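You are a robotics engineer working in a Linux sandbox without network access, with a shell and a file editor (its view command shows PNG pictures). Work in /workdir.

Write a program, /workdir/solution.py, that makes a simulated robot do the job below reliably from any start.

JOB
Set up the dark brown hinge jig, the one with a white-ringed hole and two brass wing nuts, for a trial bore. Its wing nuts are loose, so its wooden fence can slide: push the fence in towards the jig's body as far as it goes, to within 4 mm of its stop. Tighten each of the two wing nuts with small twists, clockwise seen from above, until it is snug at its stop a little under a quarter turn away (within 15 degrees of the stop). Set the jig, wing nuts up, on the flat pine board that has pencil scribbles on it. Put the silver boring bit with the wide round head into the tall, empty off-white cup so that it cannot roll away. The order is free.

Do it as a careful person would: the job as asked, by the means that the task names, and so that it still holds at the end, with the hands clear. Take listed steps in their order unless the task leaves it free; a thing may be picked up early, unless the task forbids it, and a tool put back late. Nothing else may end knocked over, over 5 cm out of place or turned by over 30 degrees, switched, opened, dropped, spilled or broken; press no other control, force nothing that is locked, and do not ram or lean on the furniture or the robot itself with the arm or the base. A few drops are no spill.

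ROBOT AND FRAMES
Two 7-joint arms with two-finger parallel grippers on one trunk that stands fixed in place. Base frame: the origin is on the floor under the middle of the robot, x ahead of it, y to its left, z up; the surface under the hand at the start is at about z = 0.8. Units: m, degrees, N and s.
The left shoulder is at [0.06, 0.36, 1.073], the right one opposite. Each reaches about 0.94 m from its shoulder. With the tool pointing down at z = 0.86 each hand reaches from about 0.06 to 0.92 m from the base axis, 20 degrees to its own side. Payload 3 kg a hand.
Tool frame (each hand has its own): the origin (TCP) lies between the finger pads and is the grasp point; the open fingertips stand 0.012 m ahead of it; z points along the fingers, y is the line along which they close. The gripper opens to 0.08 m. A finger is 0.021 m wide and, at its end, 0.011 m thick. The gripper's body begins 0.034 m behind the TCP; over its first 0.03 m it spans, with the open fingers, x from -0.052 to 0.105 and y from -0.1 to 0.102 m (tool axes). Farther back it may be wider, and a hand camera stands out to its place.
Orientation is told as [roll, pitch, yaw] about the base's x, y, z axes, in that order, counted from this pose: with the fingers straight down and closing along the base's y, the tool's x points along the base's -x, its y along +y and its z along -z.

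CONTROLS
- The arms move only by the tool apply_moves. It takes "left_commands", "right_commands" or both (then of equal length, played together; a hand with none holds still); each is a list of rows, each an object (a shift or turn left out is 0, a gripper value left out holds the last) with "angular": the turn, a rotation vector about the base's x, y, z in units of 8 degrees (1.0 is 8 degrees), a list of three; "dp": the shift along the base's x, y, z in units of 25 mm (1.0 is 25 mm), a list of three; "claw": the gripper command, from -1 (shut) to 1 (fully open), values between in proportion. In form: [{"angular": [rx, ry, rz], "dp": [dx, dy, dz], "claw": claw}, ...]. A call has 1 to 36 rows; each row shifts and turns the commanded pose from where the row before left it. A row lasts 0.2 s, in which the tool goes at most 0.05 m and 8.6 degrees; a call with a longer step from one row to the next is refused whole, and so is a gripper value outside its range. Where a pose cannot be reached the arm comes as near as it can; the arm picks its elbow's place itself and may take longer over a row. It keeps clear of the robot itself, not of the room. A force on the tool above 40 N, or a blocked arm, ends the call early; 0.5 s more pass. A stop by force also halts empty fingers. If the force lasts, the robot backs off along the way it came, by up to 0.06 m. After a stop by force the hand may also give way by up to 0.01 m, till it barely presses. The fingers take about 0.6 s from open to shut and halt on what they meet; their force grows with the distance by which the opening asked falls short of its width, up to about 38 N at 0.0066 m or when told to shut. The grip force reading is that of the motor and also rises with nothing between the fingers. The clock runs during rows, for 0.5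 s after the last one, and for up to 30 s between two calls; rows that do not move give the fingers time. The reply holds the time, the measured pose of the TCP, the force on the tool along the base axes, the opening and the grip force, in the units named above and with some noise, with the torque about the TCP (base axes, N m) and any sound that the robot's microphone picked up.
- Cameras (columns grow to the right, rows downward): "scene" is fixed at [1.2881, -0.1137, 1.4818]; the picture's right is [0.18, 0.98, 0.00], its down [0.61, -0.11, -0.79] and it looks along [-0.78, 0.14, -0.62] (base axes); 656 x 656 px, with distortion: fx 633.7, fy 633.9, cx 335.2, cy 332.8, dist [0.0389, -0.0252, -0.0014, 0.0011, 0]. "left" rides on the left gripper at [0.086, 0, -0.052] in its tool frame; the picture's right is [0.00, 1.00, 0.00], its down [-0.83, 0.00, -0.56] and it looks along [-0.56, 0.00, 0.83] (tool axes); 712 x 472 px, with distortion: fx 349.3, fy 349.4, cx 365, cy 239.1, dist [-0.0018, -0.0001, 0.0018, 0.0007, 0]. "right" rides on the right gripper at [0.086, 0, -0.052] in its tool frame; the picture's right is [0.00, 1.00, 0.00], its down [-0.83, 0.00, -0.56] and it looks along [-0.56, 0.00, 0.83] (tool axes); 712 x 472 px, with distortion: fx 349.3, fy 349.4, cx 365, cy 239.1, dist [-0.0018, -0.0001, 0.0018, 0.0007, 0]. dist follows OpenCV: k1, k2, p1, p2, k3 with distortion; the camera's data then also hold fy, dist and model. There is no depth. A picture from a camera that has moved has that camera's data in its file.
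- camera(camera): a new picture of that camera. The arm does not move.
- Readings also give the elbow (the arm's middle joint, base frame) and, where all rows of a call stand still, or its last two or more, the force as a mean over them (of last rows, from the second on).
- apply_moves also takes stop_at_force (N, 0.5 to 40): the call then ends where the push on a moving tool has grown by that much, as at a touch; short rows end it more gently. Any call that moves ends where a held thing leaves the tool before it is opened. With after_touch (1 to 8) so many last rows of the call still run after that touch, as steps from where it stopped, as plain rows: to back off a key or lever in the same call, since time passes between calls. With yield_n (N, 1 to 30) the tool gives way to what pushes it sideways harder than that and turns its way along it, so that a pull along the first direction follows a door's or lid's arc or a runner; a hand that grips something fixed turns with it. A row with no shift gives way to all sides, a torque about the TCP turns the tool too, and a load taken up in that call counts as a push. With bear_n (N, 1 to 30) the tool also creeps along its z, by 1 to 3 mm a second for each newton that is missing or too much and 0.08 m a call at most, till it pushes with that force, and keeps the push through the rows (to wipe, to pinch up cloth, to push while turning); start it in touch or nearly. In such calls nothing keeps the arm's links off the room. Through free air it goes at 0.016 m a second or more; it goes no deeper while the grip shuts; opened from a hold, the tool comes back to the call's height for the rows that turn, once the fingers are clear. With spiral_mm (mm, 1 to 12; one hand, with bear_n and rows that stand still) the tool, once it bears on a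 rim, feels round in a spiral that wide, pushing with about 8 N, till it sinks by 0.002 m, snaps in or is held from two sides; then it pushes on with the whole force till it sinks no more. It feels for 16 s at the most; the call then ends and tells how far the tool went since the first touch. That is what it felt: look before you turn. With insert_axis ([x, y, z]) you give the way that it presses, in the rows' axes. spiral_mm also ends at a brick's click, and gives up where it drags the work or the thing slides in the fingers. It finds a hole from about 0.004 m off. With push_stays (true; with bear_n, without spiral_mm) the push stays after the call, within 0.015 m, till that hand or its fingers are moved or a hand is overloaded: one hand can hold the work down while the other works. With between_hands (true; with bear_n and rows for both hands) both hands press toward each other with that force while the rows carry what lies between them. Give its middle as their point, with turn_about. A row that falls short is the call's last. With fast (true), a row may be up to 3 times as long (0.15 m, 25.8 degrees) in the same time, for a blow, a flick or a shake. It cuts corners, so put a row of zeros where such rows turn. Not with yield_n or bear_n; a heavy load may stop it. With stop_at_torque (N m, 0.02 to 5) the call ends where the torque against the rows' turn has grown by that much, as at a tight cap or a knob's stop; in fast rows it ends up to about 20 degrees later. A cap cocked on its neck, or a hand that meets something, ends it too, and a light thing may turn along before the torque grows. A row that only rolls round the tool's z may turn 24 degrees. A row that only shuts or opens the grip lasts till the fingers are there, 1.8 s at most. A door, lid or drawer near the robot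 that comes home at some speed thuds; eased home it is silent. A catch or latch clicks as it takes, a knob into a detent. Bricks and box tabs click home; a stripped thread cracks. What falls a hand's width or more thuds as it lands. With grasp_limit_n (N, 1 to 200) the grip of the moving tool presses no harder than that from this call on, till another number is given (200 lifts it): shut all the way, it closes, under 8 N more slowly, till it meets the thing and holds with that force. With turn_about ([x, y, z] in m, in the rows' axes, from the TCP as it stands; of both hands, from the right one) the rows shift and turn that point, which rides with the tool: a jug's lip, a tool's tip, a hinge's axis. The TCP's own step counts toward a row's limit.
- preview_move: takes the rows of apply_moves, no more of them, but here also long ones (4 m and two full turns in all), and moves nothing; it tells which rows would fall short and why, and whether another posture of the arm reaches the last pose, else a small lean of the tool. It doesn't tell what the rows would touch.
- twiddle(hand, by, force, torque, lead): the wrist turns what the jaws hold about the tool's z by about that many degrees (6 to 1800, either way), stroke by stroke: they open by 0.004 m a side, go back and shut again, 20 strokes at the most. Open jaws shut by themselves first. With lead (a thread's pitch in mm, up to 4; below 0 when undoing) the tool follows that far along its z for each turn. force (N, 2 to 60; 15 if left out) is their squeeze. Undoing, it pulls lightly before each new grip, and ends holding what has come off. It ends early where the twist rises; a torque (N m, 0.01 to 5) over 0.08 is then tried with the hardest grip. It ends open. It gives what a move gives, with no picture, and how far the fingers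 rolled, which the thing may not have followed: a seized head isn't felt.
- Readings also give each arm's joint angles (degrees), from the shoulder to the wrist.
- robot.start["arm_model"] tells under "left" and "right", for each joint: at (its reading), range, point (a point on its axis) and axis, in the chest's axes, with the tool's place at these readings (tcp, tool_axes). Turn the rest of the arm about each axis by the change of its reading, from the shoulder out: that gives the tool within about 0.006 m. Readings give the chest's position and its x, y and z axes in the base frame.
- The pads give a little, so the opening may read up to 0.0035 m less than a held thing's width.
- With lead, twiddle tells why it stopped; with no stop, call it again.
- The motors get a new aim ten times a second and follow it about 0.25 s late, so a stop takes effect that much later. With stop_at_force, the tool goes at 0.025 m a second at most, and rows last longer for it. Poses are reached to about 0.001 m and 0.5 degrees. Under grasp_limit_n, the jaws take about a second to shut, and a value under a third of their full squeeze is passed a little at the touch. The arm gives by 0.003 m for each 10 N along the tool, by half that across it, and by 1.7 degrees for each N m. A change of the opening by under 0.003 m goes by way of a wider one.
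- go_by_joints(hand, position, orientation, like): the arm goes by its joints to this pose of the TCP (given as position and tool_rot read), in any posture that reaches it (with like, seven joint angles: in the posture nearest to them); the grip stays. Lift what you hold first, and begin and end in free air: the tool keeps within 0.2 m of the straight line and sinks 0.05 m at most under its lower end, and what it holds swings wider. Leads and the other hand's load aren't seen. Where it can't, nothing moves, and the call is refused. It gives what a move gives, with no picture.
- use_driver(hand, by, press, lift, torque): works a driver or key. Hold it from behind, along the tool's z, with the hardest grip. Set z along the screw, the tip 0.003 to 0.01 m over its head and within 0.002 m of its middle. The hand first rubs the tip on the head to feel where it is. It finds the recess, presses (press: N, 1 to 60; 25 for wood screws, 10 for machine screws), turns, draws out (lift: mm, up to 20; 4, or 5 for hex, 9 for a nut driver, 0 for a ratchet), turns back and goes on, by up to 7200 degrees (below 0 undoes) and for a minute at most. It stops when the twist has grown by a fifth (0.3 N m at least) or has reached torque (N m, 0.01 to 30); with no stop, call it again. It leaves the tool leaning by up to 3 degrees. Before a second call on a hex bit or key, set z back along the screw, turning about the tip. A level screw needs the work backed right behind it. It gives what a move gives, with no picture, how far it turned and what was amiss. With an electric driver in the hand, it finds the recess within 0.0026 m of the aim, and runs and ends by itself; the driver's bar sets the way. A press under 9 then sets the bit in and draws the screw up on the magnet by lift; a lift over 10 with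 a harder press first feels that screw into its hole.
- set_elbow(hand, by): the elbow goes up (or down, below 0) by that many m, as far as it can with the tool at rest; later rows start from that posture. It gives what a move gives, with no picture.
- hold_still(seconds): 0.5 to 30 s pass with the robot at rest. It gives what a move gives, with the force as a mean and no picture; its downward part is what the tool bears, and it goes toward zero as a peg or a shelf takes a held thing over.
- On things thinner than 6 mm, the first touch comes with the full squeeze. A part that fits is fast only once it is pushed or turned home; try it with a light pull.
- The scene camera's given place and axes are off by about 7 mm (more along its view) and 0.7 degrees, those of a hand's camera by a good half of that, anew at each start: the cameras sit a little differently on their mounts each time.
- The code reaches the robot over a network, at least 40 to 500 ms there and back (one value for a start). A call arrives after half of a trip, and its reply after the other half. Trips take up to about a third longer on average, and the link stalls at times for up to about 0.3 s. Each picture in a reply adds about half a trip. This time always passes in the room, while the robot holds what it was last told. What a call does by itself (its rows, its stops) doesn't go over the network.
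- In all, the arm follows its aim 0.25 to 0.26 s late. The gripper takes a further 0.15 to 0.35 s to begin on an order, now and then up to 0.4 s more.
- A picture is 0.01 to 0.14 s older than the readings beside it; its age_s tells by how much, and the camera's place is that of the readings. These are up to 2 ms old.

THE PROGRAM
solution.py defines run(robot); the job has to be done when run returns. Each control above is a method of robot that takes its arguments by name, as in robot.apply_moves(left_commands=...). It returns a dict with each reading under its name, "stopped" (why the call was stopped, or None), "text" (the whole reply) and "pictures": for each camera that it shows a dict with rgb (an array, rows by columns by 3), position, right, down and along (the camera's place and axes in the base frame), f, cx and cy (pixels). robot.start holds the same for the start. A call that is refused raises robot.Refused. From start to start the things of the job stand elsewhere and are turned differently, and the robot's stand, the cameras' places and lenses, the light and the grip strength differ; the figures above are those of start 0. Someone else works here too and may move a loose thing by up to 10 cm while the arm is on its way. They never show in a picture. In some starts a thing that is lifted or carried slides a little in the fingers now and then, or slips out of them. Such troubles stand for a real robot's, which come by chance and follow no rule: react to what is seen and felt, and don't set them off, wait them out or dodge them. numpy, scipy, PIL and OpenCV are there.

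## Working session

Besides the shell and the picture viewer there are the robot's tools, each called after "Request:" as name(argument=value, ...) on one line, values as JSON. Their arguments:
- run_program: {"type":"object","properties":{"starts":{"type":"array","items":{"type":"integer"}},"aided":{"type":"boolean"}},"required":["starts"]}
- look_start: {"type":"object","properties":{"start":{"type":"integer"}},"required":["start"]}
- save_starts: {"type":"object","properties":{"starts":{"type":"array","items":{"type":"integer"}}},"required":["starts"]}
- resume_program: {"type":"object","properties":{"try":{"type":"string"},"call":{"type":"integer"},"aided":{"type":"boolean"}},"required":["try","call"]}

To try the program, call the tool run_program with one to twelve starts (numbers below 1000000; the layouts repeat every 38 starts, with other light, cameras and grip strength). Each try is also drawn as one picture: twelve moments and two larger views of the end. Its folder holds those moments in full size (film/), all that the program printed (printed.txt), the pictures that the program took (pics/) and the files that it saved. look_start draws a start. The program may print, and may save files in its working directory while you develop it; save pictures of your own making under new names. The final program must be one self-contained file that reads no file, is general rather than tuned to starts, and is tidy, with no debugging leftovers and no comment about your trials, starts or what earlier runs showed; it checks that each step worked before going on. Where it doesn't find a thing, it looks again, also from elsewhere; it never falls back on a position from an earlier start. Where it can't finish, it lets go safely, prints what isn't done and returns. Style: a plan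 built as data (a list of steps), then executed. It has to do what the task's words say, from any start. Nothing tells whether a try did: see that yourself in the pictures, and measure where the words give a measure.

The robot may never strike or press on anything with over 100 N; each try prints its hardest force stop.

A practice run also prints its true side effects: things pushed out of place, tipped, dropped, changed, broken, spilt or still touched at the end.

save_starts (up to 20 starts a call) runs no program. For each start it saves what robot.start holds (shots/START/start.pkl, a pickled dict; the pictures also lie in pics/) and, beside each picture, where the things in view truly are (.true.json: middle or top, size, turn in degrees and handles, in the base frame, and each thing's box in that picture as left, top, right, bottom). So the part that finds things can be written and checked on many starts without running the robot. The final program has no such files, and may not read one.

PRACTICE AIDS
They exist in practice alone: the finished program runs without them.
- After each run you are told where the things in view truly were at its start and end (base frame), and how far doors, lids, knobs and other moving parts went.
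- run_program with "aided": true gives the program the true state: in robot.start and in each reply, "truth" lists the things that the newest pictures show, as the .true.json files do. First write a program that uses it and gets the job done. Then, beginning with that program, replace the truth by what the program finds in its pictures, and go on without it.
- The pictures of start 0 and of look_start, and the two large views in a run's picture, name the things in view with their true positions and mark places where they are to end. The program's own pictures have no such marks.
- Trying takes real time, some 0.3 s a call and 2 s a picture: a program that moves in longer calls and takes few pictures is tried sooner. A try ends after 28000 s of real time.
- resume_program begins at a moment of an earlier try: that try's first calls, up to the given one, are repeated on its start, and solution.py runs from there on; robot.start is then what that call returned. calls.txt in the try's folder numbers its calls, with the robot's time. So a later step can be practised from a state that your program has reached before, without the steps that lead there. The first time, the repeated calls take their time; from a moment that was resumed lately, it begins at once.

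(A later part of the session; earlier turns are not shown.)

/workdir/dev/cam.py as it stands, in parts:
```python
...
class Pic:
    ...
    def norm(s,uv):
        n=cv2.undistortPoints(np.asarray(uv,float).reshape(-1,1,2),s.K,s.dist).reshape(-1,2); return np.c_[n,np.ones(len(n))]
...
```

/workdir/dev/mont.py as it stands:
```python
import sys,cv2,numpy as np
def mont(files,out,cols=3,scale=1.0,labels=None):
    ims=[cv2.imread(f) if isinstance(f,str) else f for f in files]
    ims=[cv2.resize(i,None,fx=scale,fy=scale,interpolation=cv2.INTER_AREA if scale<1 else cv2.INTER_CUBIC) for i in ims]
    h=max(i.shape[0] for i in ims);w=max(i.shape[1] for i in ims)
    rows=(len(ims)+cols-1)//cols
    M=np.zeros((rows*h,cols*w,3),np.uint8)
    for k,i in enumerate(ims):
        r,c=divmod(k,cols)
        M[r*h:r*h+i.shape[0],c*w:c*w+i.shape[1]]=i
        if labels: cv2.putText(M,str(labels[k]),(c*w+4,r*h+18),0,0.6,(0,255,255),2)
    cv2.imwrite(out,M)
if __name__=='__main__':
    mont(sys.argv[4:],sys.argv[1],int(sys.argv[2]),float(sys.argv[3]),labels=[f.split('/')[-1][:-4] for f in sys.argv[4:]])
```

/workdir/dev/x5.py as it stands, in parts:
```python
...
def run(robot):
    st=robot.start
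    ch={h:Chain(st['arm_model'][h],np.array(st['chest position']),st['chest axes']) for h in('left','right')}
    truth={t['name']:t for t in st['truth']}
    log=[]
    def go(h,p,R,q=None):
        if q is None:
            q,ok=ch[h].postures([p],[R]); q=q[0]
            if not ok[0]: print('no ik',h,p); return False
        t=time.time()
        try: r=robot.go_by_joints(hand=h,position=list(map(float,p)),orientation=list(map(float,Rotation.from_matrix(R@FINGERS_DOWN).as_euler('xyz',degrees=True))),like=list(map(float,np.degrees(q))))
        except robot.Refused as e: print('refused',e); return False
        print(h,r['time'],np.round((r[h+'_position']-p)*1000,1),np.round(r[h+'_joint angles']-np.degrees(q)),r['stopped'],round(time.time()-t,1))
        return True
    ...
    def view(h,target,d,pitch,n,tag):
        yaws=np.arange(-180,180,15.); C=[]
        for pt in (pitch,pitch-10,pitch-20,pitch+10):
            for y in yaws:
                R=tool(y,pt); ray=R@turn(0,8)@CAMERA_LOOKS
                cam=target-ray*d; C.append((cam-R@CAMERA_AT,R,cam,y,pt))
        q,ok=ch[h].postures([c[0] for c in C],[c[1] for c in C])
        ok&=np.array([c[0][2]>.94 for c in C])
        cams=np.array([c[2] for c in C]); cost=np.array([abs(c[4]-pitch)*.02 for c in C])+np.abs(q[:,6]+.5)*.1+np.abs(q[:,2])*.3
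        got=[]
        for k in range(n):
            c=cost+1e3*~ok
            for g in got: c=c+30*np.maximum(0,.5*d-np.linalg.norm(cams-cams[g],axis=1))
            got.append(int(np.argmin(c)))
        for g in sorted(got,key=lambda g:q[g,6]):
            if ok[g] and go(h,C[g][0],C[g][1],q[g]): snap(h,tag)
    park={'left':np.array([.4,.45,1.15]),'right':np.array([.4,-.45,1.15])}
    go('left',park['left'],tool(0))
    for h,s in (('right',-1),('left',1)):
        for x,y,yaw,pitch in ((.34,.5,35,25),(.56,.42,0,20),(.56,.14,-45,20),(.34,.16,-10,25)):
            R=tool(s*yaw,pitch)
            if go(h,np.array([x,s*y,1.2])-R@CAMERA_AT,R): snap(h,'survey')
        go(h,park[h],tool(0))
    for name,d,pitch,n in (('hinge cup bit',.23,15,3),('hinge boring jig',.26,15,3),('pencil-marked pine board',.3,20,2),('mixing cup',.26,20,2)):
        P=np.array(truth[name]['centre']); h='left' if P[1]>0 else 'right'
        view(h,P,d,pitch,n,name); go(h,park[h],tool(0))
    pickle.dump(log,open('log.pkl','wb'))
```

Request:
run_program(starts=[6], aided=true)

```text
start 6: the program ran to its end; ended at 99 s after 61 calls; force stops 0; side effects: none; picture: runs/008_start6/film.png
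truly, at the start (base frame, m): jig fence middle [0.65, -0.181, 0.813], slid to 0.02 (shut 0.0, open 0.02); jig right wing cam middle [0.619, -0.251, 0.833], turned to 80.0 degrees (shut 0.0, open 80.0); jig left wing cam middle [0.715, -0.221, 0.833], turned to 80.0 degrees (shut 0.0, open 80.0); hinge boring jig middle [0.673, -0.254, 0.812], turned -162.0 degrees; pencil-marked pine board middle [0.438, 0.047, 0.809], turned -83.0 degrees; hinge cup bit middle [0.497, -0.361, 0.818], turned -104.0 degrees; mixing cup middle [0.313, 0.205, 0.845], turned 169.0 degrees; steel nail middle [0.615, 0.06, 0.846], slid to 0.0 (shut -0.012, open 0.02); copper nail middle [0.615, 0.19, 0.846], slid to 0.0 (shut -0.012, open 0.02); sander switch middle [0.755, 0.159, 0.857], slid to 0.0 (shut 0.0, open 0.016); pine block with nails middle [0.615, 0.12, 0.819], turned -90.0 degrees; cordless palm sander middle [0.79, 0.166, 0.855], turned -90.0 degrees; battery pack middle [0.79, 0.233, 0.866], turned -90.0 degrees; left long clamp screw handle middle [0.701, -0.368, 0.852], turned to 0.0 degrees (shut -3888.0, open 216.0); sander pad middle [0.79, 0.15, 0.808], turned to 0.0 degrees (shut 0.0, open 360.0)
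truly, at the end (base frame, m): jig fence middle [0.65, -0.181, 0.813], slid to 0.02 (shut 0.0, open 0.02); jig right wing cam middle [0.619, -0.251, 0.833], turned to 80.0 degrees (shut 0.0, open 80.0); jig left wing cam middle [0.715, -0.221, 0.833], turned to 80.0 degrees (shut 0.0, open 80.0); hinge boring jig middle [0.673, -0.254, 0.812], turned -162.0 degrees; pencil-marked pine board middle [0.438, 0.047, 0.809], turned -83.0 degrees; hinge cup bit middle [0.497, -0.361, 0.818], turned -104.0 degrees; mixing cup middle [0.313, 0.205, 0.845], turned 169.0 degrees; pine scrap middle [0.61, 0.35, 0.809], turned -120.0 degrees; left long clamp screw handle middle [0.701, -0.368, 0.852], turned to 0.0 degrees (shut -3888.0, open 216.0)
truly, parts that move: jig fence slides from 0 (shut) to 20 (open) mm: 20 at the start, 20 to 20 on the way, 20 at the end; jig right wing cam turns from 0 (shut) to 80 (open) degrees: 80 at the start, 80 to 80 on the way, 80 at the end; jig left wing cam turns from 0 (shut) to 80 (open) degrees: 80 at the start, 80 to 80 on the way, 80 at the end; steel nail slides from -12 (shut) to 20 (open) mm: 0 at the start, 0 to 0 on the way, 0 at the end; copper nail slides from -12 (shut) to 20 (open) mm: 0 at the start, 0 to 0 on the way, 0 at the end; sander switch slides from 0 (shut) to 16 (open) mm: 0 at the start, 0 to 0 on the way, 0 at the end; left long clamp screw handle turns from -3888 (shut) to 216 (open) degrees: 0 at the start, 0 to 0 on the way, 0 at the end; sander pad turns from 0 (shut) to 360 (open) degrees: 0 at the start, 0 to 0 on the way, 0 at the end
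left 2.7 [ 0.  -0.2  0.3] [ 1. -0. -0.  0. -0. -0.  0.] None 2.5
right 4.2 [-0.2 -0.2  0.1] [ 1. -0. -1.  0. -0. -0.  0.] None 1.3
right 7.5 [-0.   0.2 -0. ] [-1.  0.  1. -0. -0.  0.  0.] None 1.7
right 10.8 [-0.2  0.5  0.4] [-1. -0.  1.  0. -0. -0. -0.] None 1.8
right 14.3 [-0.6 -0.3 -0. ] [-3. -0.  2.  0.  0. -0. -0.] None 1.9
right 17.8 [-0.5 -0.4  0.2] [ 0. -0. -1.  0. -0. -0.  0.] None 2.1
left 19.3 [-0.3  0.7 -0.3] [ 1. -0. -1. -0. -0. -0.  0.] None 2.1
left 22.7 [ 0.1 -0.4 -0.3] [-0.  0.  0. -0. -0.  0.  0.] None 1.8
left 26.6 [ 0.5  0.8 -0.6] [-0.  0.  0. -0. -0.  0. -0.] None 2.4
left 30.9 [-0.1 -0.1  0.4] [-2.  0.  2. -0.  0.  0. -1.] None 2.4
left 34.3 [0.3 0.2 0.2] [ 1.  0. -1. -0. -0. -0.  0.] None 1.9
right 39.1 [-0.3 -0.5 -0.1] [ 1. -0. -1.  0. -1. -0.  0.] None 4.1
right 44.8 [0.1 0.1 0.1] [-6.  0.  6. -0.  0.  0. -0.] None 3.7
right 49.8 [ 0.1 -0.2 -0.4] [-3.  0.  3. -0.  1. -0. -1.] None 3.0
right 54.4 [0.  0.  0.4] [ 1. -0. -1.  0. -0. -0.  0.] None 2.7
right 58.9 [ 0.2 -0.3  0.2] [-1.  0.  1. -0. -0.  0.  0.] None 3.9
right 64.4 [ 0.1  0.2 -0.4] [ 2.  0. -2. -0.  1. -0. -1.] None 3.8
right 69.5 [ 0.1  0.4 -0.2] [ 3.  0. -3. -0.  1.  0. -1.] None 3.5
right 74.4 [-0.2  0.1 -0.1] [ 1. -0. -1.  0. -0. -0.  0.] None 3.5
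left 77.1 [ 0.7 -0.5 -0.1] [ 0.  0. -0. -0.  0.  0.  0.] None 2.4
left 82.1 [0.3 0.  0. ] [-2.  0.  2. -0.  0.  0. -0.] None 3.3
left 86.7 [ 0.2 -0.4  0.5] [ 1.  0. -1. -0. -0.  0.  0.] None 3.0
left 89.3 [ 0.1 -0.4  0. ] [-0.  0.  1. -0.  0.  0. -0.] None 2.3
left 94.2 [ 0.8 -0.5 -0.1] [-1.  0.  1. -0.  0. -0. -0.] None 3.0
left 98.6 [ 0.3 -0.2  0.1] [ 1. -0. -0.  0. -0. -0.  0.] None 3.0
```

```bash
cd /workdir; python3 dev/mont.py dev/v.png 4 0.62 $(ls runs/008_start6/pics/*.png | grep -v /000_)
```

```text
(no output)
```

View /workdir/dev/v.png

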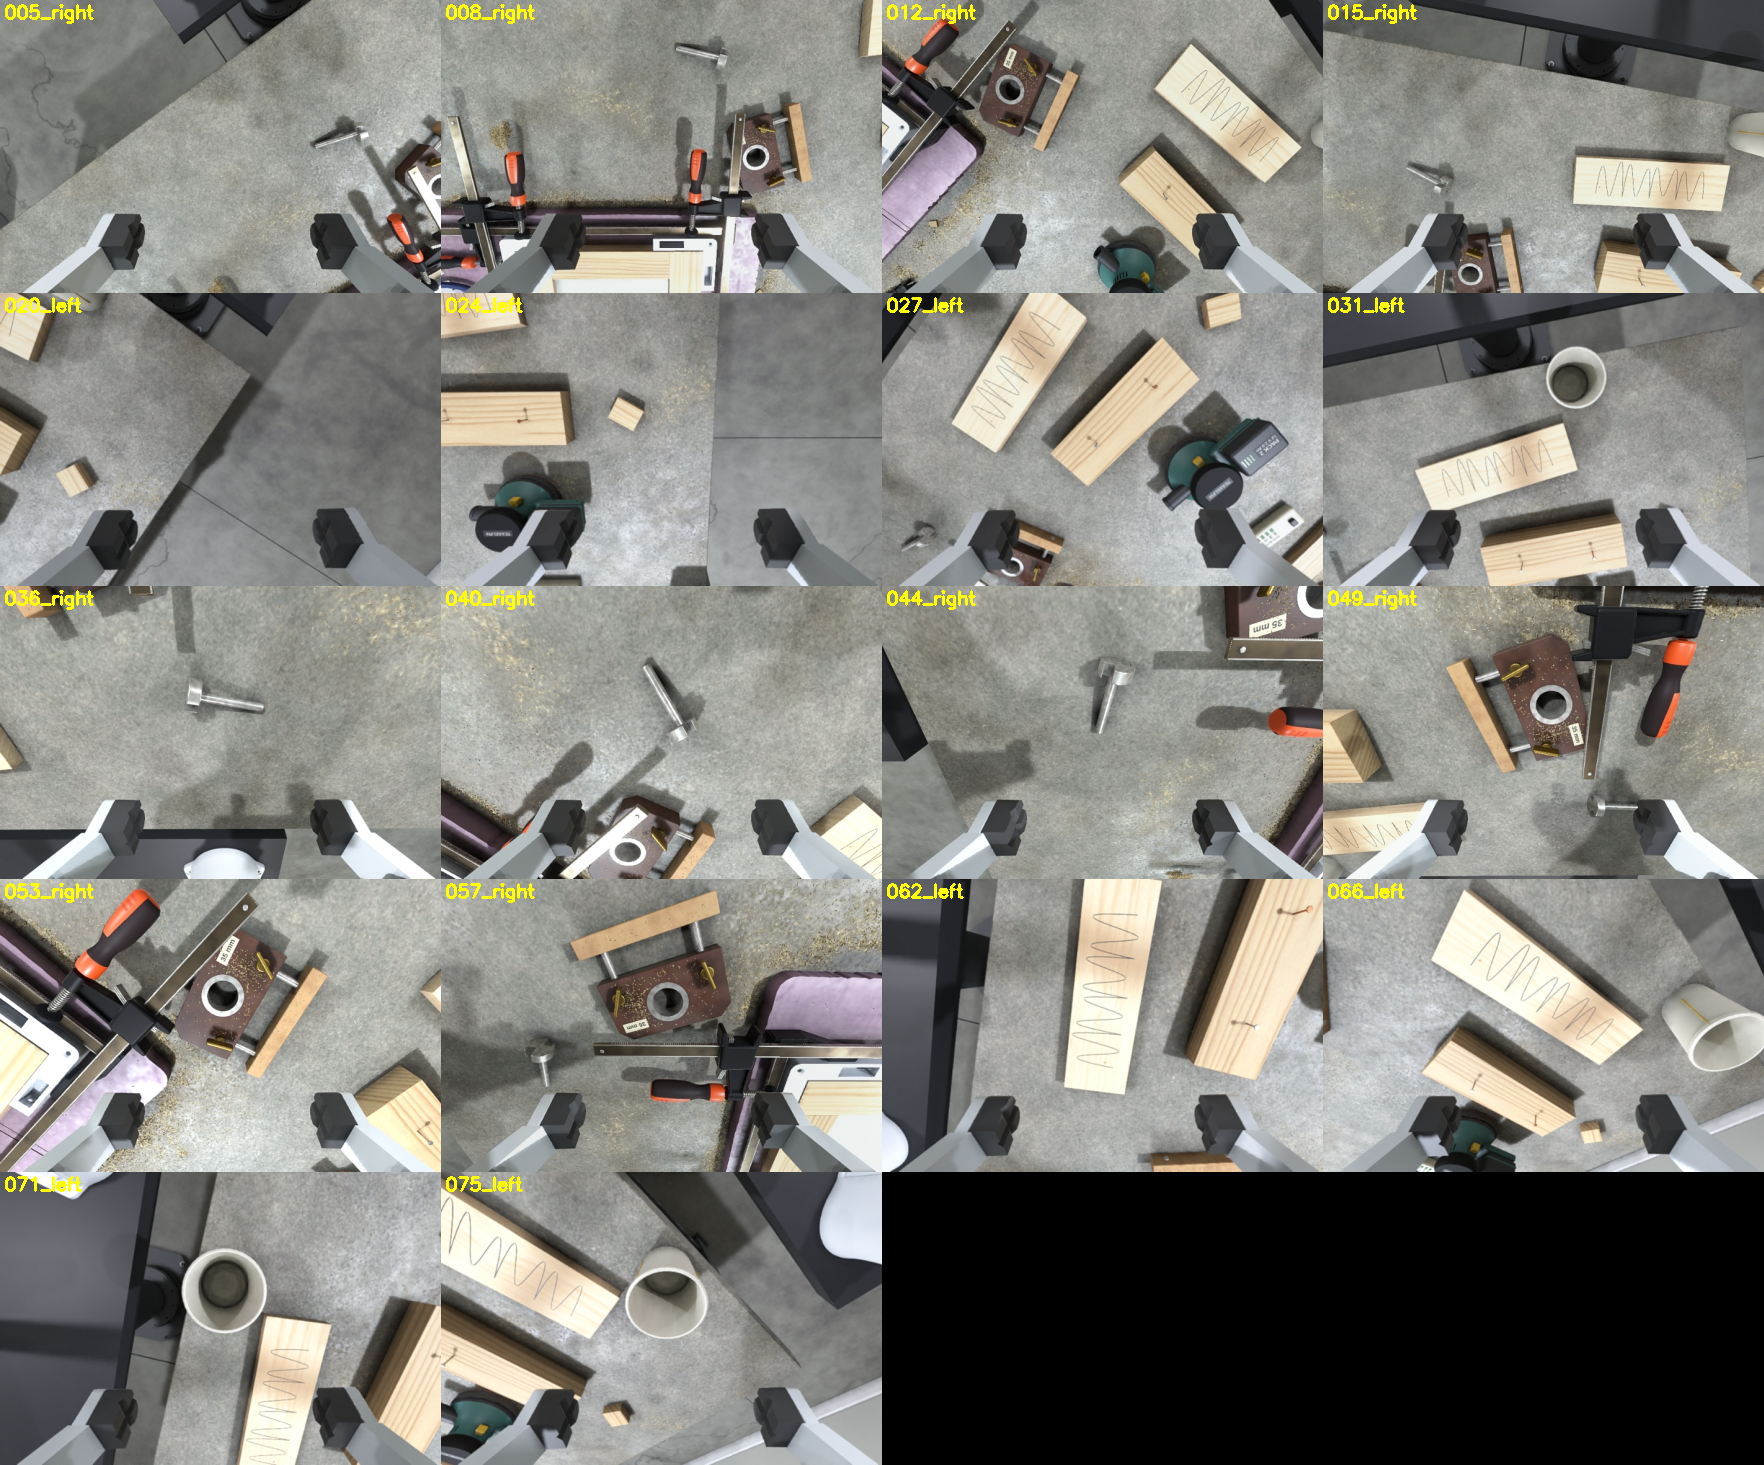

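```bash
cd /workdir; cat > dev/pic.py <<'E'
import itertools
import cv2
import numpy as np
from scipy.optimize import least_squares
from scipy.spatial.transform import Rotation

TABLE = 0.8

def blur(image, sigma):
    return cv2.GaussianBlur(image, (0, 0), sigma)

def box(image, size):
    return cv2.blur(image, (size, size))

class Grid:
    """Square cells on a level plane: rows run along its x, columns along its y."""

    def __init__(self, centre, half_x, half_y, cell):
        self.cell = cell
        self.shape = (2 * round(half_x / cell) + 1, 2 * round(half_y / cell) + 1)
        self.corner = np.array(centre[:2]) - cell * (np.array(self.shape) // 2)

    def places(self, index, z):
        xy = self.corner + self.cell * np.asarray(index)
        return np.concatenate([xy, np.full(xy.shape[:-1] + (1,), z)], -1)

    def plane(self, z):
        return self.places(np.moveaxis(np.indices(self.shape), 0, -1), z).astype(np.float32)

    def index(self, places):
        cells = np.rint((places[..., :2] - self.corner) / self.cell).astype(int)
        return np.clip(cells[..., 0], 0, self.shape[0] - 1), np.clip(cells[..., 1], 0, self.shape[1] - 1)

class Picture:
    """One camera picture, freed of its lens distortion."""

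    def __init__(self, data, mount):
        self.mount = mount
        self.lens = np.array([[data["f"], 0, data["cx"]], [0, data.get("fy", data["f"]), data["cy"]], [0, 0, 1]])
        rgb = np.ascontiguousarray(data["rgb"], np.uint8)
        dist = np.array(data.get("dist", np.zeros(5)), float)
        maps = cv2.initUndistortRectifyMap(self.lens, dist, None, self.lens, rgb.shape[1::-1], cv2.CV_32FC1)
        self.rgb = cv2.remap(rgb, *maps, cv2.INTER_CUBIC, borderMode=cv2.BORDER_REPLICATE)
        self.told_place = np.array(data["position"], float)
        self.told_axes = Rotation.from_matrix(np.array([data["right"], data["down"], data["along"]]).T).as_matrix()
        self.clear = np.zeros(rgb.shape[:2], np.float32)
        self.clear[3:-3, 3:-3] = 1
        self.light = np.log(self.rgb.astype(np.float32).mean(2) + 8)

    def pose(self, mount=None):
        mount = self.mount if mount is None else mount
        return self.told_place + self.told_axes @ mount[:3], self.told_axes @ Rotation.from_rotvec(mount[3:]).as_matrix()

    def project(self, places):
        place, axes = self.pose()
        seen = (places - place.astype(places.dtype)) @ (self.lens @ axes.T).T.astype(places.dtype)
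        return seen[..., :2] / np.maximum(seen[..., 2:], 1e-4)

    def cast(self, pixels, z, mount=None):
        """Where the rays through these pixels meet the level z."""
        place, axes = self.pose(mount)
        rays = np.c_[pixels, np.ones(len(pixels))] @ (axes @ np.linalg.inv(self.lens)).T
        return place + rays * ((z - place[2]) / rays[:, 2:])

    def flat(self, layer, grid, z):
        """A layer of this picture as seen from above, were everything at the level z."""
        place, axes = self.pose()
        to_room = np.c_[[0, grid.cell, 0], [grid.cell, 0, 0], np.r_[grid.corner, z] - place]
        return cv2.warpPerspective(layer, self.lens @ axes.T @ to_room, grid.shape[::-1],
                                   flags=cv2.INTER_LINEAR | cv2.WARP_INVERSE_MAP)

    def hide_fingers(self, opening):
        """Marks the pixels that a hand camera's own fingers cover."""
        to_camera = np.array([[0, 1, 0], [-0.8266, 0, -0.5628], [-0.5628, 0, 0.8266]])
        for side in (-1, 1):
            corners = np.array([[x, side * (opening / 2 + y), z] for x in (-0.015, 0.015)
                                for y, z in ((-0.007, 0.018), (0.016, 0.018), (-0.007, -0.04), (0.034, -0.04))])
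            pixels = (corners - [0.086, 0.0, -0.052]) @ (self.lens @ to_camera).T
            cv2.fillConvexPoly(self.clear, cv2.convexHull((pixels[:, :2] / pixels[:, 2:]).astype(np.int32)), 0)

def grain(picture, grid, z, fine, coarse):
    """The surface pattern at level z, without the lighting, and where the picture has it."""
    light = picture.flat(picture.light, grid, z)
    clear = cv2.erode(picture.flat(picture.clear, grid, z), np.ones((3, 3)), iterations=round(2 * coarse)) > 0.99
    detail = blur(light, fine) - blur(light, coarse)
    return detail / np.sqrt(blur(detail * detail, 2 * coarse) + 1e-5) * clear, clear

def table_matches(a, b):
    """Pixels of the two pictures that show the same spots of the table."""
    middle = np.array([[a.lens[0, 2], 170.0]])
    grid = Grid((a.cast(middle, TABLE)[0] + b.cast(middle, TABLE)[0]) / 2, 0.25, 0.25, 0.001)
    (one, one_clear), (two, two_clear) = grain(a, grid, TABLE, 0.8, 3), grain(b, grid, TABLE, 0.8, 3)
    half, reach = 16, 18
    both = cv2.erode((one_clear & two_clear).astype(np.uint8), np.ones((2 * half + 1,) * 2))
    spots, shifts = [], []
    for row, col in itertools.product(range(half + reach, grid.shape[0] - half - reach, 28), repeat=2):
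        if both[row, col]:
            fit = cv2.matchTemplate(two[row - half - reach:row + half + reach + 1, col - half - reach:col + half + reach + 1],
                                    one[row - half:row + half + 1, col - half:col + half + 1], cv2.TM_CCOEFF_NORMED)
            i, j = np.unravel_index(fit.argmax(), fit.shape)
            if min(i, j) > 0 and max(i, j) < 2 * reach:
                best, down, right = fit[i, j], fit[i - 1:i + 2, j].copy(), fit[i, j - 1:j + 2].copy()
                fit[max(i - 3, 0):i + 4, max(j - 3, 0):j + 4] = 0
                if best > 0.35 and best > 1.4 * fit.max():
                    spots.append((row, col))
                    shifts.append([k - reach + (v[0] - v[2]) / (2 * (v[0] + v[2] - 2 * v[1])) for k, v in ((i, down), (j, right))])
    spots, shifts = np.reshape(spots, (-1, 2)), np.reshape(shifts, (-1, 2))
    return a.project(grid.places(spots, TABLE)), b.project(grid.places(spots + shifts, TABLE))

def fit_mount(matches, mount):
    """How a hand camera sits off its given place: the shift and turn under which its views of the table agree."""
    def misfit(guess):
        gaps = [(a.cast(one, TABLE, guess) - b.cast(two, TABLE, guess))[:, :2].ravel() for a, b, one, two in matches]
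        return 1000 * np.concatenate(gaps)
    spread = np.array([0.003] * 3 + [0.006] * 3)
    for scale in (3.0, 1.0, 0.4, 0.4):
        gaps = misfit(mount).reshape(-1, 2)
        weights = np.repeat(1 / (1 + (gaps ** 2).sum(1) / scale ** 2), 2) / scale
        mount = least_squares(lambda guess: np.r_[weights * misfit(guess), 2 * guess / spread], mount, x_scale=spread).x
    return mount, misfit(mount)
E
cat > dev/data.py <<'E'
import pickle,glob,cv2,numpy as np,os
from pic import *
def load(run):
    log=pickle.load(open(f'{run}/log.pkl','rb'))
    fs=sorted(f for f in glob.glob(f'{run}/pics/*.png') if '/000_' not in f)
    assert len(fs)==len(log)
    mounts={'left':np.zeros(6),'right':np.zeros(6)}; P=[]
    for f,l in zip(fs,log):
        d=dict(l['pic']); d['rgb']=cv2.imread(f)[:,:,::-1]
        p=Picture(d,mounts[l['hand']]); p.hide_fingers(.08); p.hand=l['hand']; p.tag=l['tag']; p.truth=l['truth']; P.append(p)
    return P,mounts
def calibrate(P,mounts,verbose=False,sel=lambda p:True):
    out={}
    for h in mounts:
        ps=[p for p in P if p.hand==h and sel(p)]; M=[]
        mounts[h][:]=0
        for a,b in itertools.combinations(ps,2):
            if np.linalg.norm(a.told_place-b.told_place)>.35: continue
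            one,two=table_matches(a,b)
            if len(one)>5: M.append((a,b,one,two))
        m,res=fit_mount(M,np.zeros(6)); mounts[h][:]=m
        if verbose: print(h,np.round(m[:3]*1000,1),np.round(np.degrees(m[3:]),2),'pairs',len(M),'n',len(res)//2,'med',np.round(np.median(abs(res)),2))
def loadcal(run):
    P,m=load(run); f=f'{run}/mounts.pkl'
    if os.path.exists(f):
        for h,v in pickle.load(open(f,'rb')).items(): m[h][:]=v
    else:
        calibrate(P,m); pickle.dump(m,open(f,'wb'))
    return P,m
E
cd /workdir; python3 - <<'E'
import sys,time;sys.path.insert(0,'dev')
from data import *
P,m=load('runs/008_start6')
t=time.time();calibrate(P,m,True);print(time.time()-t)
calibrate(P,m,True,lambda p:p.tag=='survey')
calibrate(P,m,True,lambda p:p.tag!='survey')
calibrate(P,m,True,lambda p:p.tag in('hinge cup bit','mixing cup'))
calibrate(P,m,True,lambda p:p.tag in('hinge boring jig','pencil-marked pine board'))
cv2.imwrite('dev/v.png',(P[8].rgb[:,:,::-1]*(.5+.5*P[8].clear[...,None])).astype(np.uint8))
E
```

```text
left [0.9 1.3 6. ] [-0.22  0.12  0.47] pairs 20 n 882 med 0.19
right [-1.1  0.7 -0.3] [-0.31  0.38  0.05] pairs 35 n 1847 med 0.19
3.4374778270721436
left [1.1 0.6 6. ] [-0.25  0.12  0.43] pairs 5 n 279 med 0.15
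right [-0.3  0.7 -0.1] [-0.26  0.32  0.03] pairs 5 n 374 med 0.14
left [1.2 1.3 4.8] [-0.24  0.06  0.35] pairs 6 n 198 med 0.37
right [-0.9  0.9 -0.5] [-0.27  0.34  0.05] pairs 14 n 550 med 0.13
left [0.  0.1 0. ] [-0.  0.  0.] pairs 1 n 37 med 4.89
right [-0.6  0.7 -0.1] [-0.3   0.26  0.12] pairs 3 n 184 med 0.1
left [0.2 0.4 0.1] [-0.03  0.02  0.  ] pairs 1 n 50 med 4.14
right [-0.6  0.4  0.2] [-0.3   0.25  0.16] pairs 3 n 118 med 0.22
```

```bash
cd /workdir; sed -i 's|weights = np.repeat(1 / (1 + (gaps \*\* 2).sum(1) / scale \*\* 2), 2) / scale|weights = np.repeat((1 + (gaps ** 2).sum(1) / scale ** 2) ** -power, 2)|; s|for scale in (3.0, 1.0, 0.4, 0.4):|for scale, power in ((4.0, 0.5), (1.5, 0.75), (0.6, 1), (0.5, 1)):|; s|2 \* guess / spread\]|guess / spread]|' dev/pic.py; cat > dev/hm1.py <<'E'
import sys,time;sys.path.insert(0,'dev')
from data import *
from mont import mont
def sweep(ps,grid,levels,win=7):
    S=[];N=[];B=[]
    for z in levels:
        G=[]
        for p in ps:
            l=p.flat(p.soft,grid,z); c=p.flat(p.clear2,grid,z)>.99
            d=l-blur(l,2.5); G.append((d*c,box(d*d,win)+1e-4,c))
        tot=0;n=0;best=0
        for (a,va,ca),(b,vb,cb) in itertools.combinations(G,2):
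            ok=ca&cb; s=box(a*b,win)/np.sqrt(va*vb)*ok
            tot=tot+s;n=n+ok;best=np.maximum(best,s)
        S.append(tot/np.maximum(n,1));N.append(n);B.append(best)
    return np.array(S),np.array(N),np.array(B)
def col(h,lo=0,hi=.1): return cv2.applyColorMap(np.clip((h-lo)/(hi-lo)*255,0,255).astype(np.uint8),cv2.COLORMAP_TURBO)
if __name__=='__main__':
    P,m=loadcal('runs/008_start6')
    for p in P: p.soft=blur(p.light,.7); p.clear2=cv2.erode(p.clear,np.ones((15,15)))
    ims=[]
    for ps in ([p for p in P if p.tag=='hinge boring jig'],[p for p in P if p.tag in('hinge boring jig','hinge cup bit','survey') and p.hand=='right']):
        grid=Grid([.65,-.27],.22,.22,.0015); levels=np.arange(.8,.92,.003)
        t=time.time();S,N,B=sweep(ps,grid,levels);print(time.time()-t)
        h=levels[S.argmax(0)]-.8; c=S.max(0)
        a=col(h); a[c<.45]=0; a[N[0]<3]//=3
        ims+=[ps[1].flat(ps[1].rgb,grid,.824)[:,:,::-1],a,col(c,0,1),col(B[0],0,1)]
    mont(ims,'dev/v.png',4,1.5)
E
python3 dev/hm1.py
```

```text
2.334681987762451
3.7296924591064453
```

View /workdir/dev/v.png

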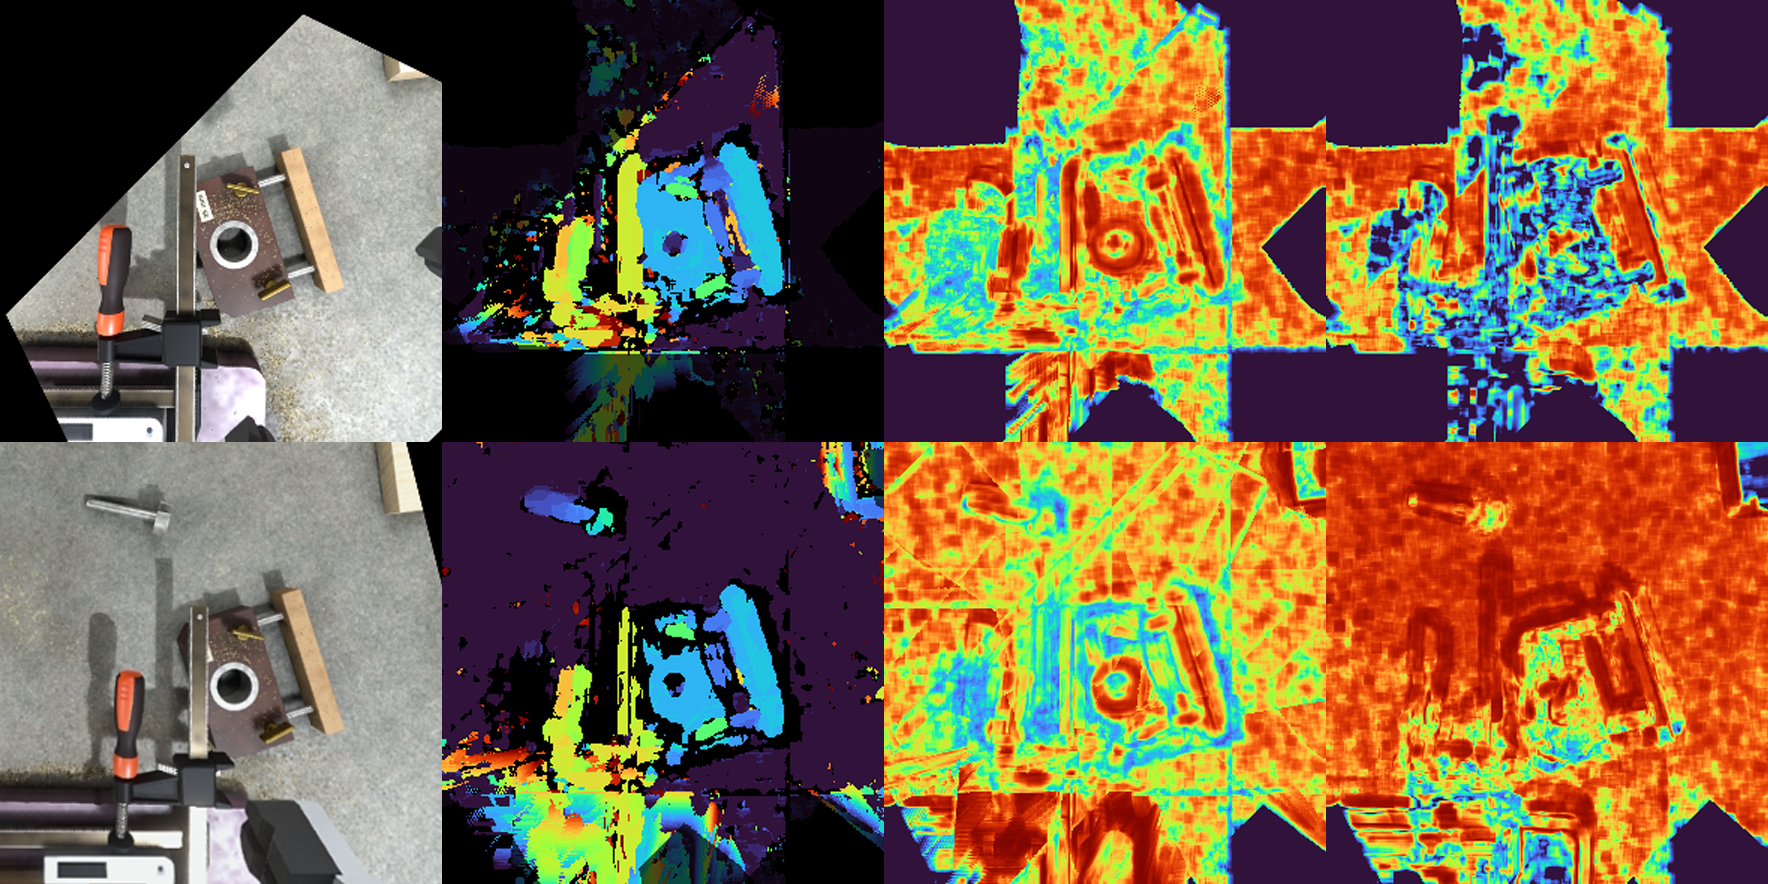

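```bash
cd /workdir; python3 - <<'E'
s=open('dev/x5.py').read()
s=s.replace("((.34,.5,35,25),(.56,.42,0,20),(.56,.14,-45,20),(.34,.16,-10,25))","((.33,.15,25,25),(.33,.48,0,25),(.56,.42,-15,15),(.56,.14,-45,15))")
s=s.replace("(('hinge cup bit',.23,15,3),('hinge boring jig',.26,15,3),('pencil-marked pine board',.3,20,2),('mixing cup',.26,20,2))","(('hinge cup bit',.25,15,3),('hinge boring jig',.29,15,4),('pencil-marked pine board',.3,20,3),('mixing cup',.26,20,2))")
s=s.replace("        print(h,r['time']","        if r['stopped']: print(h,r['time']")
s=s.replace("ok&=np.array([c[0][2]>.94 for c in C])","ok&=np.array([c[0][2]>.96 for c in C])")
open('dev/x5.py','w').write(s)
E
cat dev/kin.py dev/x5.py > solution.py
```

```text
(no output)
```

Request:
run_program(starts=[45,67,49,62,47,57,51,74,70,68,66,58], aided=true)

```text
start 45: the program ran to its end; ended at 105 s after 67 calls; force stops 0; side effects: none; picture: runs/009_start45/film.png
truly, at the start (base frame, m): jig fence middle [0.849, 0.046, 0.813], slid to 0.02 (shut 0.0, open 0.02); jig right wing cam middle [0.909, -0.001, 0.833], turned to 80.0 degrees (shut 0.0, open 80.0); jig left wing cam middle [0.903, 0.099, 0.833], turned to 80.0 degrees (shut 0.0, open 80.0); hinge boring jig middle [0.925, 0.05, 0.812], turned -87.0 degrees; pencil-marked pine board middle [0.456, -0.122, 0.809], turned 20.0 degrees; hinge cup bit middle [0.331, -0.406, 0.818], turned -117.0 degrees; mixing cup middle [0.377, 0.265, 0.845], turned 37.0 degrees; steel nail middle [0.565, 0.21, 0.846], slid to 0.0 (shut -0.012, open 0.02); copper nail middle [0.565, 0.34, 0.846], slid to 0.0 (shut -0.012, open 0.02); left long clamp screw handle middle [0.651, -0.218, 0.852], turned to 0.0 degrees (shut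 -3888.0, open 216.0); left long clamp clutch tab middle [0.689, -0.183, 0.853], turned to -0.0 degrees (shut 0.0, open 9.0); pine block with nails middle [0.565, 0.27, 0.819], turned -90.0 degrees; sander switch middle [0.705, 0.309, 0.857], slid to 0.0 (shut 0.0, open 0.016); left long clamp sliding jaw middle [0.703, -0.166, 0.853], slid to 0.8765 (shut 0.068, open 1.0); cordless palm sander middle [0.74, 0.316, 0.855], turned -90.0 degrees; battery pack middle [0.74, 0.383, 0.866], turned -90.0 degrees
truly, at the end (base frame, m): jig fence middle [0.849, 0.046, 0.813], slid to 0.02 (shut 0.0, open 0.02); jig right wing cam middle [0.909, -0.001, 0.833], turned to 80.0 degrees (shut 0.0, open 80.0); jig left wing cam middle [0.903, 0.099, 0.833], turned to 80.0 degrees (shut 0.0, open 80.0); hinge boring jig middle [0.925, 0.05, 0.812], turned -87.0 degrees; pencil-marked pine board middle [0.456, -0.122, 0.809], turned 20.0 degrees; hinge cup bit middle [0.331, -0.406, 0.818], turned -117.0 degrees; mixing cup middle [0.377, 0.265, 0.845], turned 37.0 degrees; copper nail middle [0.565, 0.34, 0.846], slid to 0.0 (shut -0.012, open 0.02); pine scrap middle [0.56, 0.5, 0.809], turned -120.0 degrees; right long clamp screw handle middle [0.656, -0.527, 0.852], turned to -0.0 degrees (shut -3024.0, open 1080.0); pine block with nails middle [0.565, 0.27, 0.819], turned -90.0 degrees; steel nail middle [0.565, 0.21, 0.846], slid to 0.0 (shut -0.012, open 0.02); right long clamp clutch tab middle [0.7, -0.577, 0.853], turned to -0.0 degrees (shut 0.0, open 9.0); sander switch middle [0.705, 0.309, 0.857], slid to 0.0 (shut 0.0, open 0.016); battery pack middle [0.74, 0.383, 0.866], turned -90.0 degrees
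truly, parts that move: jig fence slides from 0 (shut) to 20 (open) mm: 20 at the start, 20 to 20 on the way, 20 at the end; jig right wing cam turns from 0 (shut) to 80 (open) degrees: 80 at the start, 80 to 80 on the way, 80 at the end; jig left wing cam turns from 0 (shut) to 80 (open) degrees: 80 at the start, 80 to 80 on the way, 80 at the end; steel nail slides from -12 (shut) to 20 (open) mm: 0 at the start, 0 to 0 on the way, 0 at the end; copper nail slides from -12 (shut) to 20 (open) mm: 0 at the start, 0 to 0 on the way, 0 at the end; left long clamp screw handle turns from -3888 (shut) to 216 (open) degrees: 0 at the start, 0 to 0 on the way, 0 at the end; left long clamp clutch tab turns from 0 (shut) to 9 (open) degrees: -0 at the start, -0 to -0 on the way, -0 at the end; sander switch slides from 0 (shut) to 16 (open) mm: 0 at the start, 0 to 0 on the way, 0 at the end

start 67: the program ran to its end; ended at 115 s after 67 calls; force stops 0; side effects: none; picture: runs/009_start67/film.png
truly, at the start (base frame, m): jig fence middle [0.825, 0.011, 0.813], slid to 0.02 (shut 0.0, open 0.02); jig right wing cam middle [0.899, -0.007, 0.833], turned to 80.0 degrees (shut 0.0, open 80.0); jig left wing cam middle [0.852, 0.082, 0.833], turned to 80.0 degrees (shut 0.0, open 80.0); hinge boring jig middle [0.892, 0.047, 0.812], turned -62.0 degrees; pencil-marked pine board middle [0.446, 0.088, 0.809], turned -85.0 degrees; hinge cup bit middle [0.252, -0.234, 0.818], turned 63.0 degrees; mixing cup middle [0.379, 0.4, 0.845], turned -8.0 degrees; left long clamp screw handle middle [0.651, -0.218, 0.852], turned to 0.0 degrees (shut -3888.0, open 216.0); left long clamp clutch tab middle [0.689, -0.183, 0.853], turned to -0.0 degrees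 (shut 0.0, open 9.0); left long clamp sliding jaw middle [0.703, -0.166, 0.853], slid to 0.8765 (shut 0.068, open 1.0); copper nail middle [0.565, 0.34, 0.846], slid to 0.0 (shut -0.012, open 0.02); steel nail middle [0.565, 0.21, 0.846], slid to 0.0 (shut -0.012, open 0.02); left long clamp swivel pad middle [0.758, -0.224, 0.852], slid to 0.0 (shut -0.027, open 0.002); pine block with nails middle [0.565, 0.27, 0.819], turned -90.0 degrees; sander switch middle [0.705, 0.309, 0.857], slid to 0.0 (shut 0.0, open 0.016); corner block middle [0.834, -0.234, 0.838], turned -90.0 degrees
truly, at the end (base frame, m): jig fence middle [0.825, 0.011, 0.813], slid to 0.02 (shut 0.0, open 0.02); jig right wing cam middle [0.899, -0.007, 0.833], turned to 80.0 degrees (shut 0.0, open 80.0); jig left wing cam middle [0.852, 0.082, 0.833], turned to 80.0 degrees (shut 0.0, open 80.0); hinge boring jig middle [0.892, 0.047, 0.812], turned -62.0 degrees; pencil-marked pine board middle [0.446, 0.088, 0.809], turned -85.0 degrees; hinge cup bit middle [0.252, -0.234, 0.818], turned 63.0 degrees; mixing cup middle [0.379, 0.4, 0.845], turned -8.0 degrees; copper nail middle [0.565, 0.34, 0.846], slid to 0.0 (shut -0.012, open 0.02); pine scrap middle [0.56, 0.5, 0.809], turned -120.0 degrees; right long clamp screw handle middle [0.656, -0.527, 0.852], turned to -0.0 degrees (shut -3024.0, open 1080.0); pine block with nails middle [0.565, 0.27, 0.819], turned -90.0 degrees; right long clamp clutch tab middle [0.7, -0.577, 0.853], turned to -0.0 degrees (shut 0.0, open 9.0); battery pack middle [0.74, 0.383, 0.866], turned -90.0 degrees
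truly, parts that move: jig fence slides from 0 (shut) to 20 (open) mm: 20 at the start, 20 to 20 on the way, 20 at the end; jig right wing cam turns from 0 (shut) to 80 (open) degrees: 80 at the start, 80 to 80 on the way, 80 at the end; jig left wing cam turns from 0 (shut) to 80 (open) degrees: 80 at the start, 80 to 80 on the way, 80 at the end; left long clamp screw handle turns from -3888 (shut) to 216 (open) degrees: 0 at the start, 0 to 0 on the way, 0 at the end; left long clamp clutch tab turns from 0 (shut) to 9 (open) degrees: -0 at the start, -0 to -0 on the way, -0 at the end; left long clamp sliding jaw slides from 68 (shut) to 1000 (open) mm: 876.5 at the start, 876.5 to 876.5 on the way, 876.5 at the end; copper nail slides from -12 (shut) to 20 (open) mm: 0 at the start, 0 to 0 on the way, 0 at the end; steel nail slides from -12 (shut) to 20 (open) mm: 0 at the start, 0 to 0 on the way, 0 at the end

start 49: the program ran to its end; ended at 110 s after 67 calls; force stops 0; side effects: none; picture: runs/009_start49/film.png
truly, at the start (base frame, m): jig fence middle [0.625, -0.042, 0.813], slid to 0.02 (shut 0.0, open 0.02); jig right wing cam middle [0.684, -0.09, 0.833], turned to 80.0 degrees (shut 0.0, open 80.0); jig left wing cam middle [0.68, 0.01, 0.833], turned to 80.0 degrees (shut 0.0, open 80.0); hinge boring jig middle [0.701, -0.039, 0.812], turned -88.0 degrees; pencil-marked pine board middle [0.412, -0.155, 0.809], turned -14.0 degrees; hinge cup bit middle [0.364, -0.388, 0.818], turned -11.0 degrees; mixing cup middle [0.382, 0.356, 0.845], turned 12.0 degrees; steel nail middle [0.615, 0.26, 0.846], slid to 0.0 (shut -0.012, open 0.02); pine block with nails middle [0.615, 0.32, 0.819], turned -90.0 degrees;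 copper nail middle [0.615, 0.39, 0.846], slid to 0.0 (shut -0.012, open 0.02); left long clamp screw handle middle [0.701, -0.168, 0.852], turned to 0.0 degrees (shut -3888.0, open 216.0); sander switch middle [0.755, 0.359, 0.857], slid to 0.0 (shut 0.0, open 0.016); left long clamp clutch tab middle [0.739, -0.133, 0.853], turned to -0.0 degrees (shut 0.0, open 9.0); left long clamp sliding jaw middle [0.754, -0.116, 0.853], slid to 0.8765 (shut 0.068, open 1.0); cordless palm sander middle [0.79, 0.366, 0.855], turned -90.0 degrees; left long clamp swivel pad middle [0.808, -0.174, 0.852], slid to 0.0 (shut -0.027, open 0.002)
truly, at the end (base frame, m): jig fence middle [0.625, -0.042, 0.813], slid to 0.02 (shut 0.0, open 0.02); jig right wing cam middle [0.684, -0.09, 0.833], turned to 80.0 degrees (shut 0.0, open 80.0); jig left wing cam middle [0.68, 0.01, 0.833], turned to 80.0 degrees (shut 0.0, open 80.0); hinge boring jig middle [0.701, -0.039, 0.812], turned -88.0 degrees; pencil-marked pine board middle [0.412, -0.155, 0.809], turned -14.0 degrees; hinge cup bit middle [0.364, -0.388, 0.818], turned -11.0 degrees; mixing cup middle [0.382, 0.356, 0.845], turned 12.0 degrees; copper nail middle [0.615, 0.39, 0.846], slid to 0.0 (shut -0.012, open 0.02); pine scrap middle [0.61, 0.55, 0.809], turned -120.0 degrees; pine block with nails middle [0.615, 0.32, 0.819], turned -90.0 degrees; steel nail middle [0.615, 0.26, 0.846], slid to 0.0 (shut -0.012, open 0.02); right long clamp screw handle middle [0.706, -0.477, 0.852], turned to -0.0 degrees (shut -3024.0, open 1080.0)
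truly, parts that move: jig fence slides from 0 (shut) to 20 (open) mm: 20 at the start, 20 to 20 on the way, 20 at the end; jig right wing cam turns from 0 (shut) to 80 (open) degrees: 80 at the start, 80 to 80 on the way, 80 at the end; jig left wing cam turns from 0 (shut) to 80 (open) degrees: 80 at the start, 80 to 80 on the way, 80 at the end; steel nail slides from -12 (shut) to 20 (open) mm: 0 at the start, 0 to 0 on the way, 0 at the end; copper nail slides from -12 (shut) to 20 (open) mm: 0 at the start, 0 to 0 on the way, 0 at the end; left long clamp screw handle turns from -3888 (shut) to 216 (open) degrees: 0 at the start, 0 to 0 on the way, 0 at the end; sander switch slides from 0 (shut) to 16 (open) mm: 0 at the start, 0 to 0 on the way, 0 at the end; left long clamp clutch tab turns from 0 (shut) to 9 (open) degrees: -0 at the start, -0 to -0 on the way, -0 at the end

start 62: the program ran to its end; ended at 113 s after 67 calls; force stops 0; side effects: none; picture: runs/009_start62/film.png
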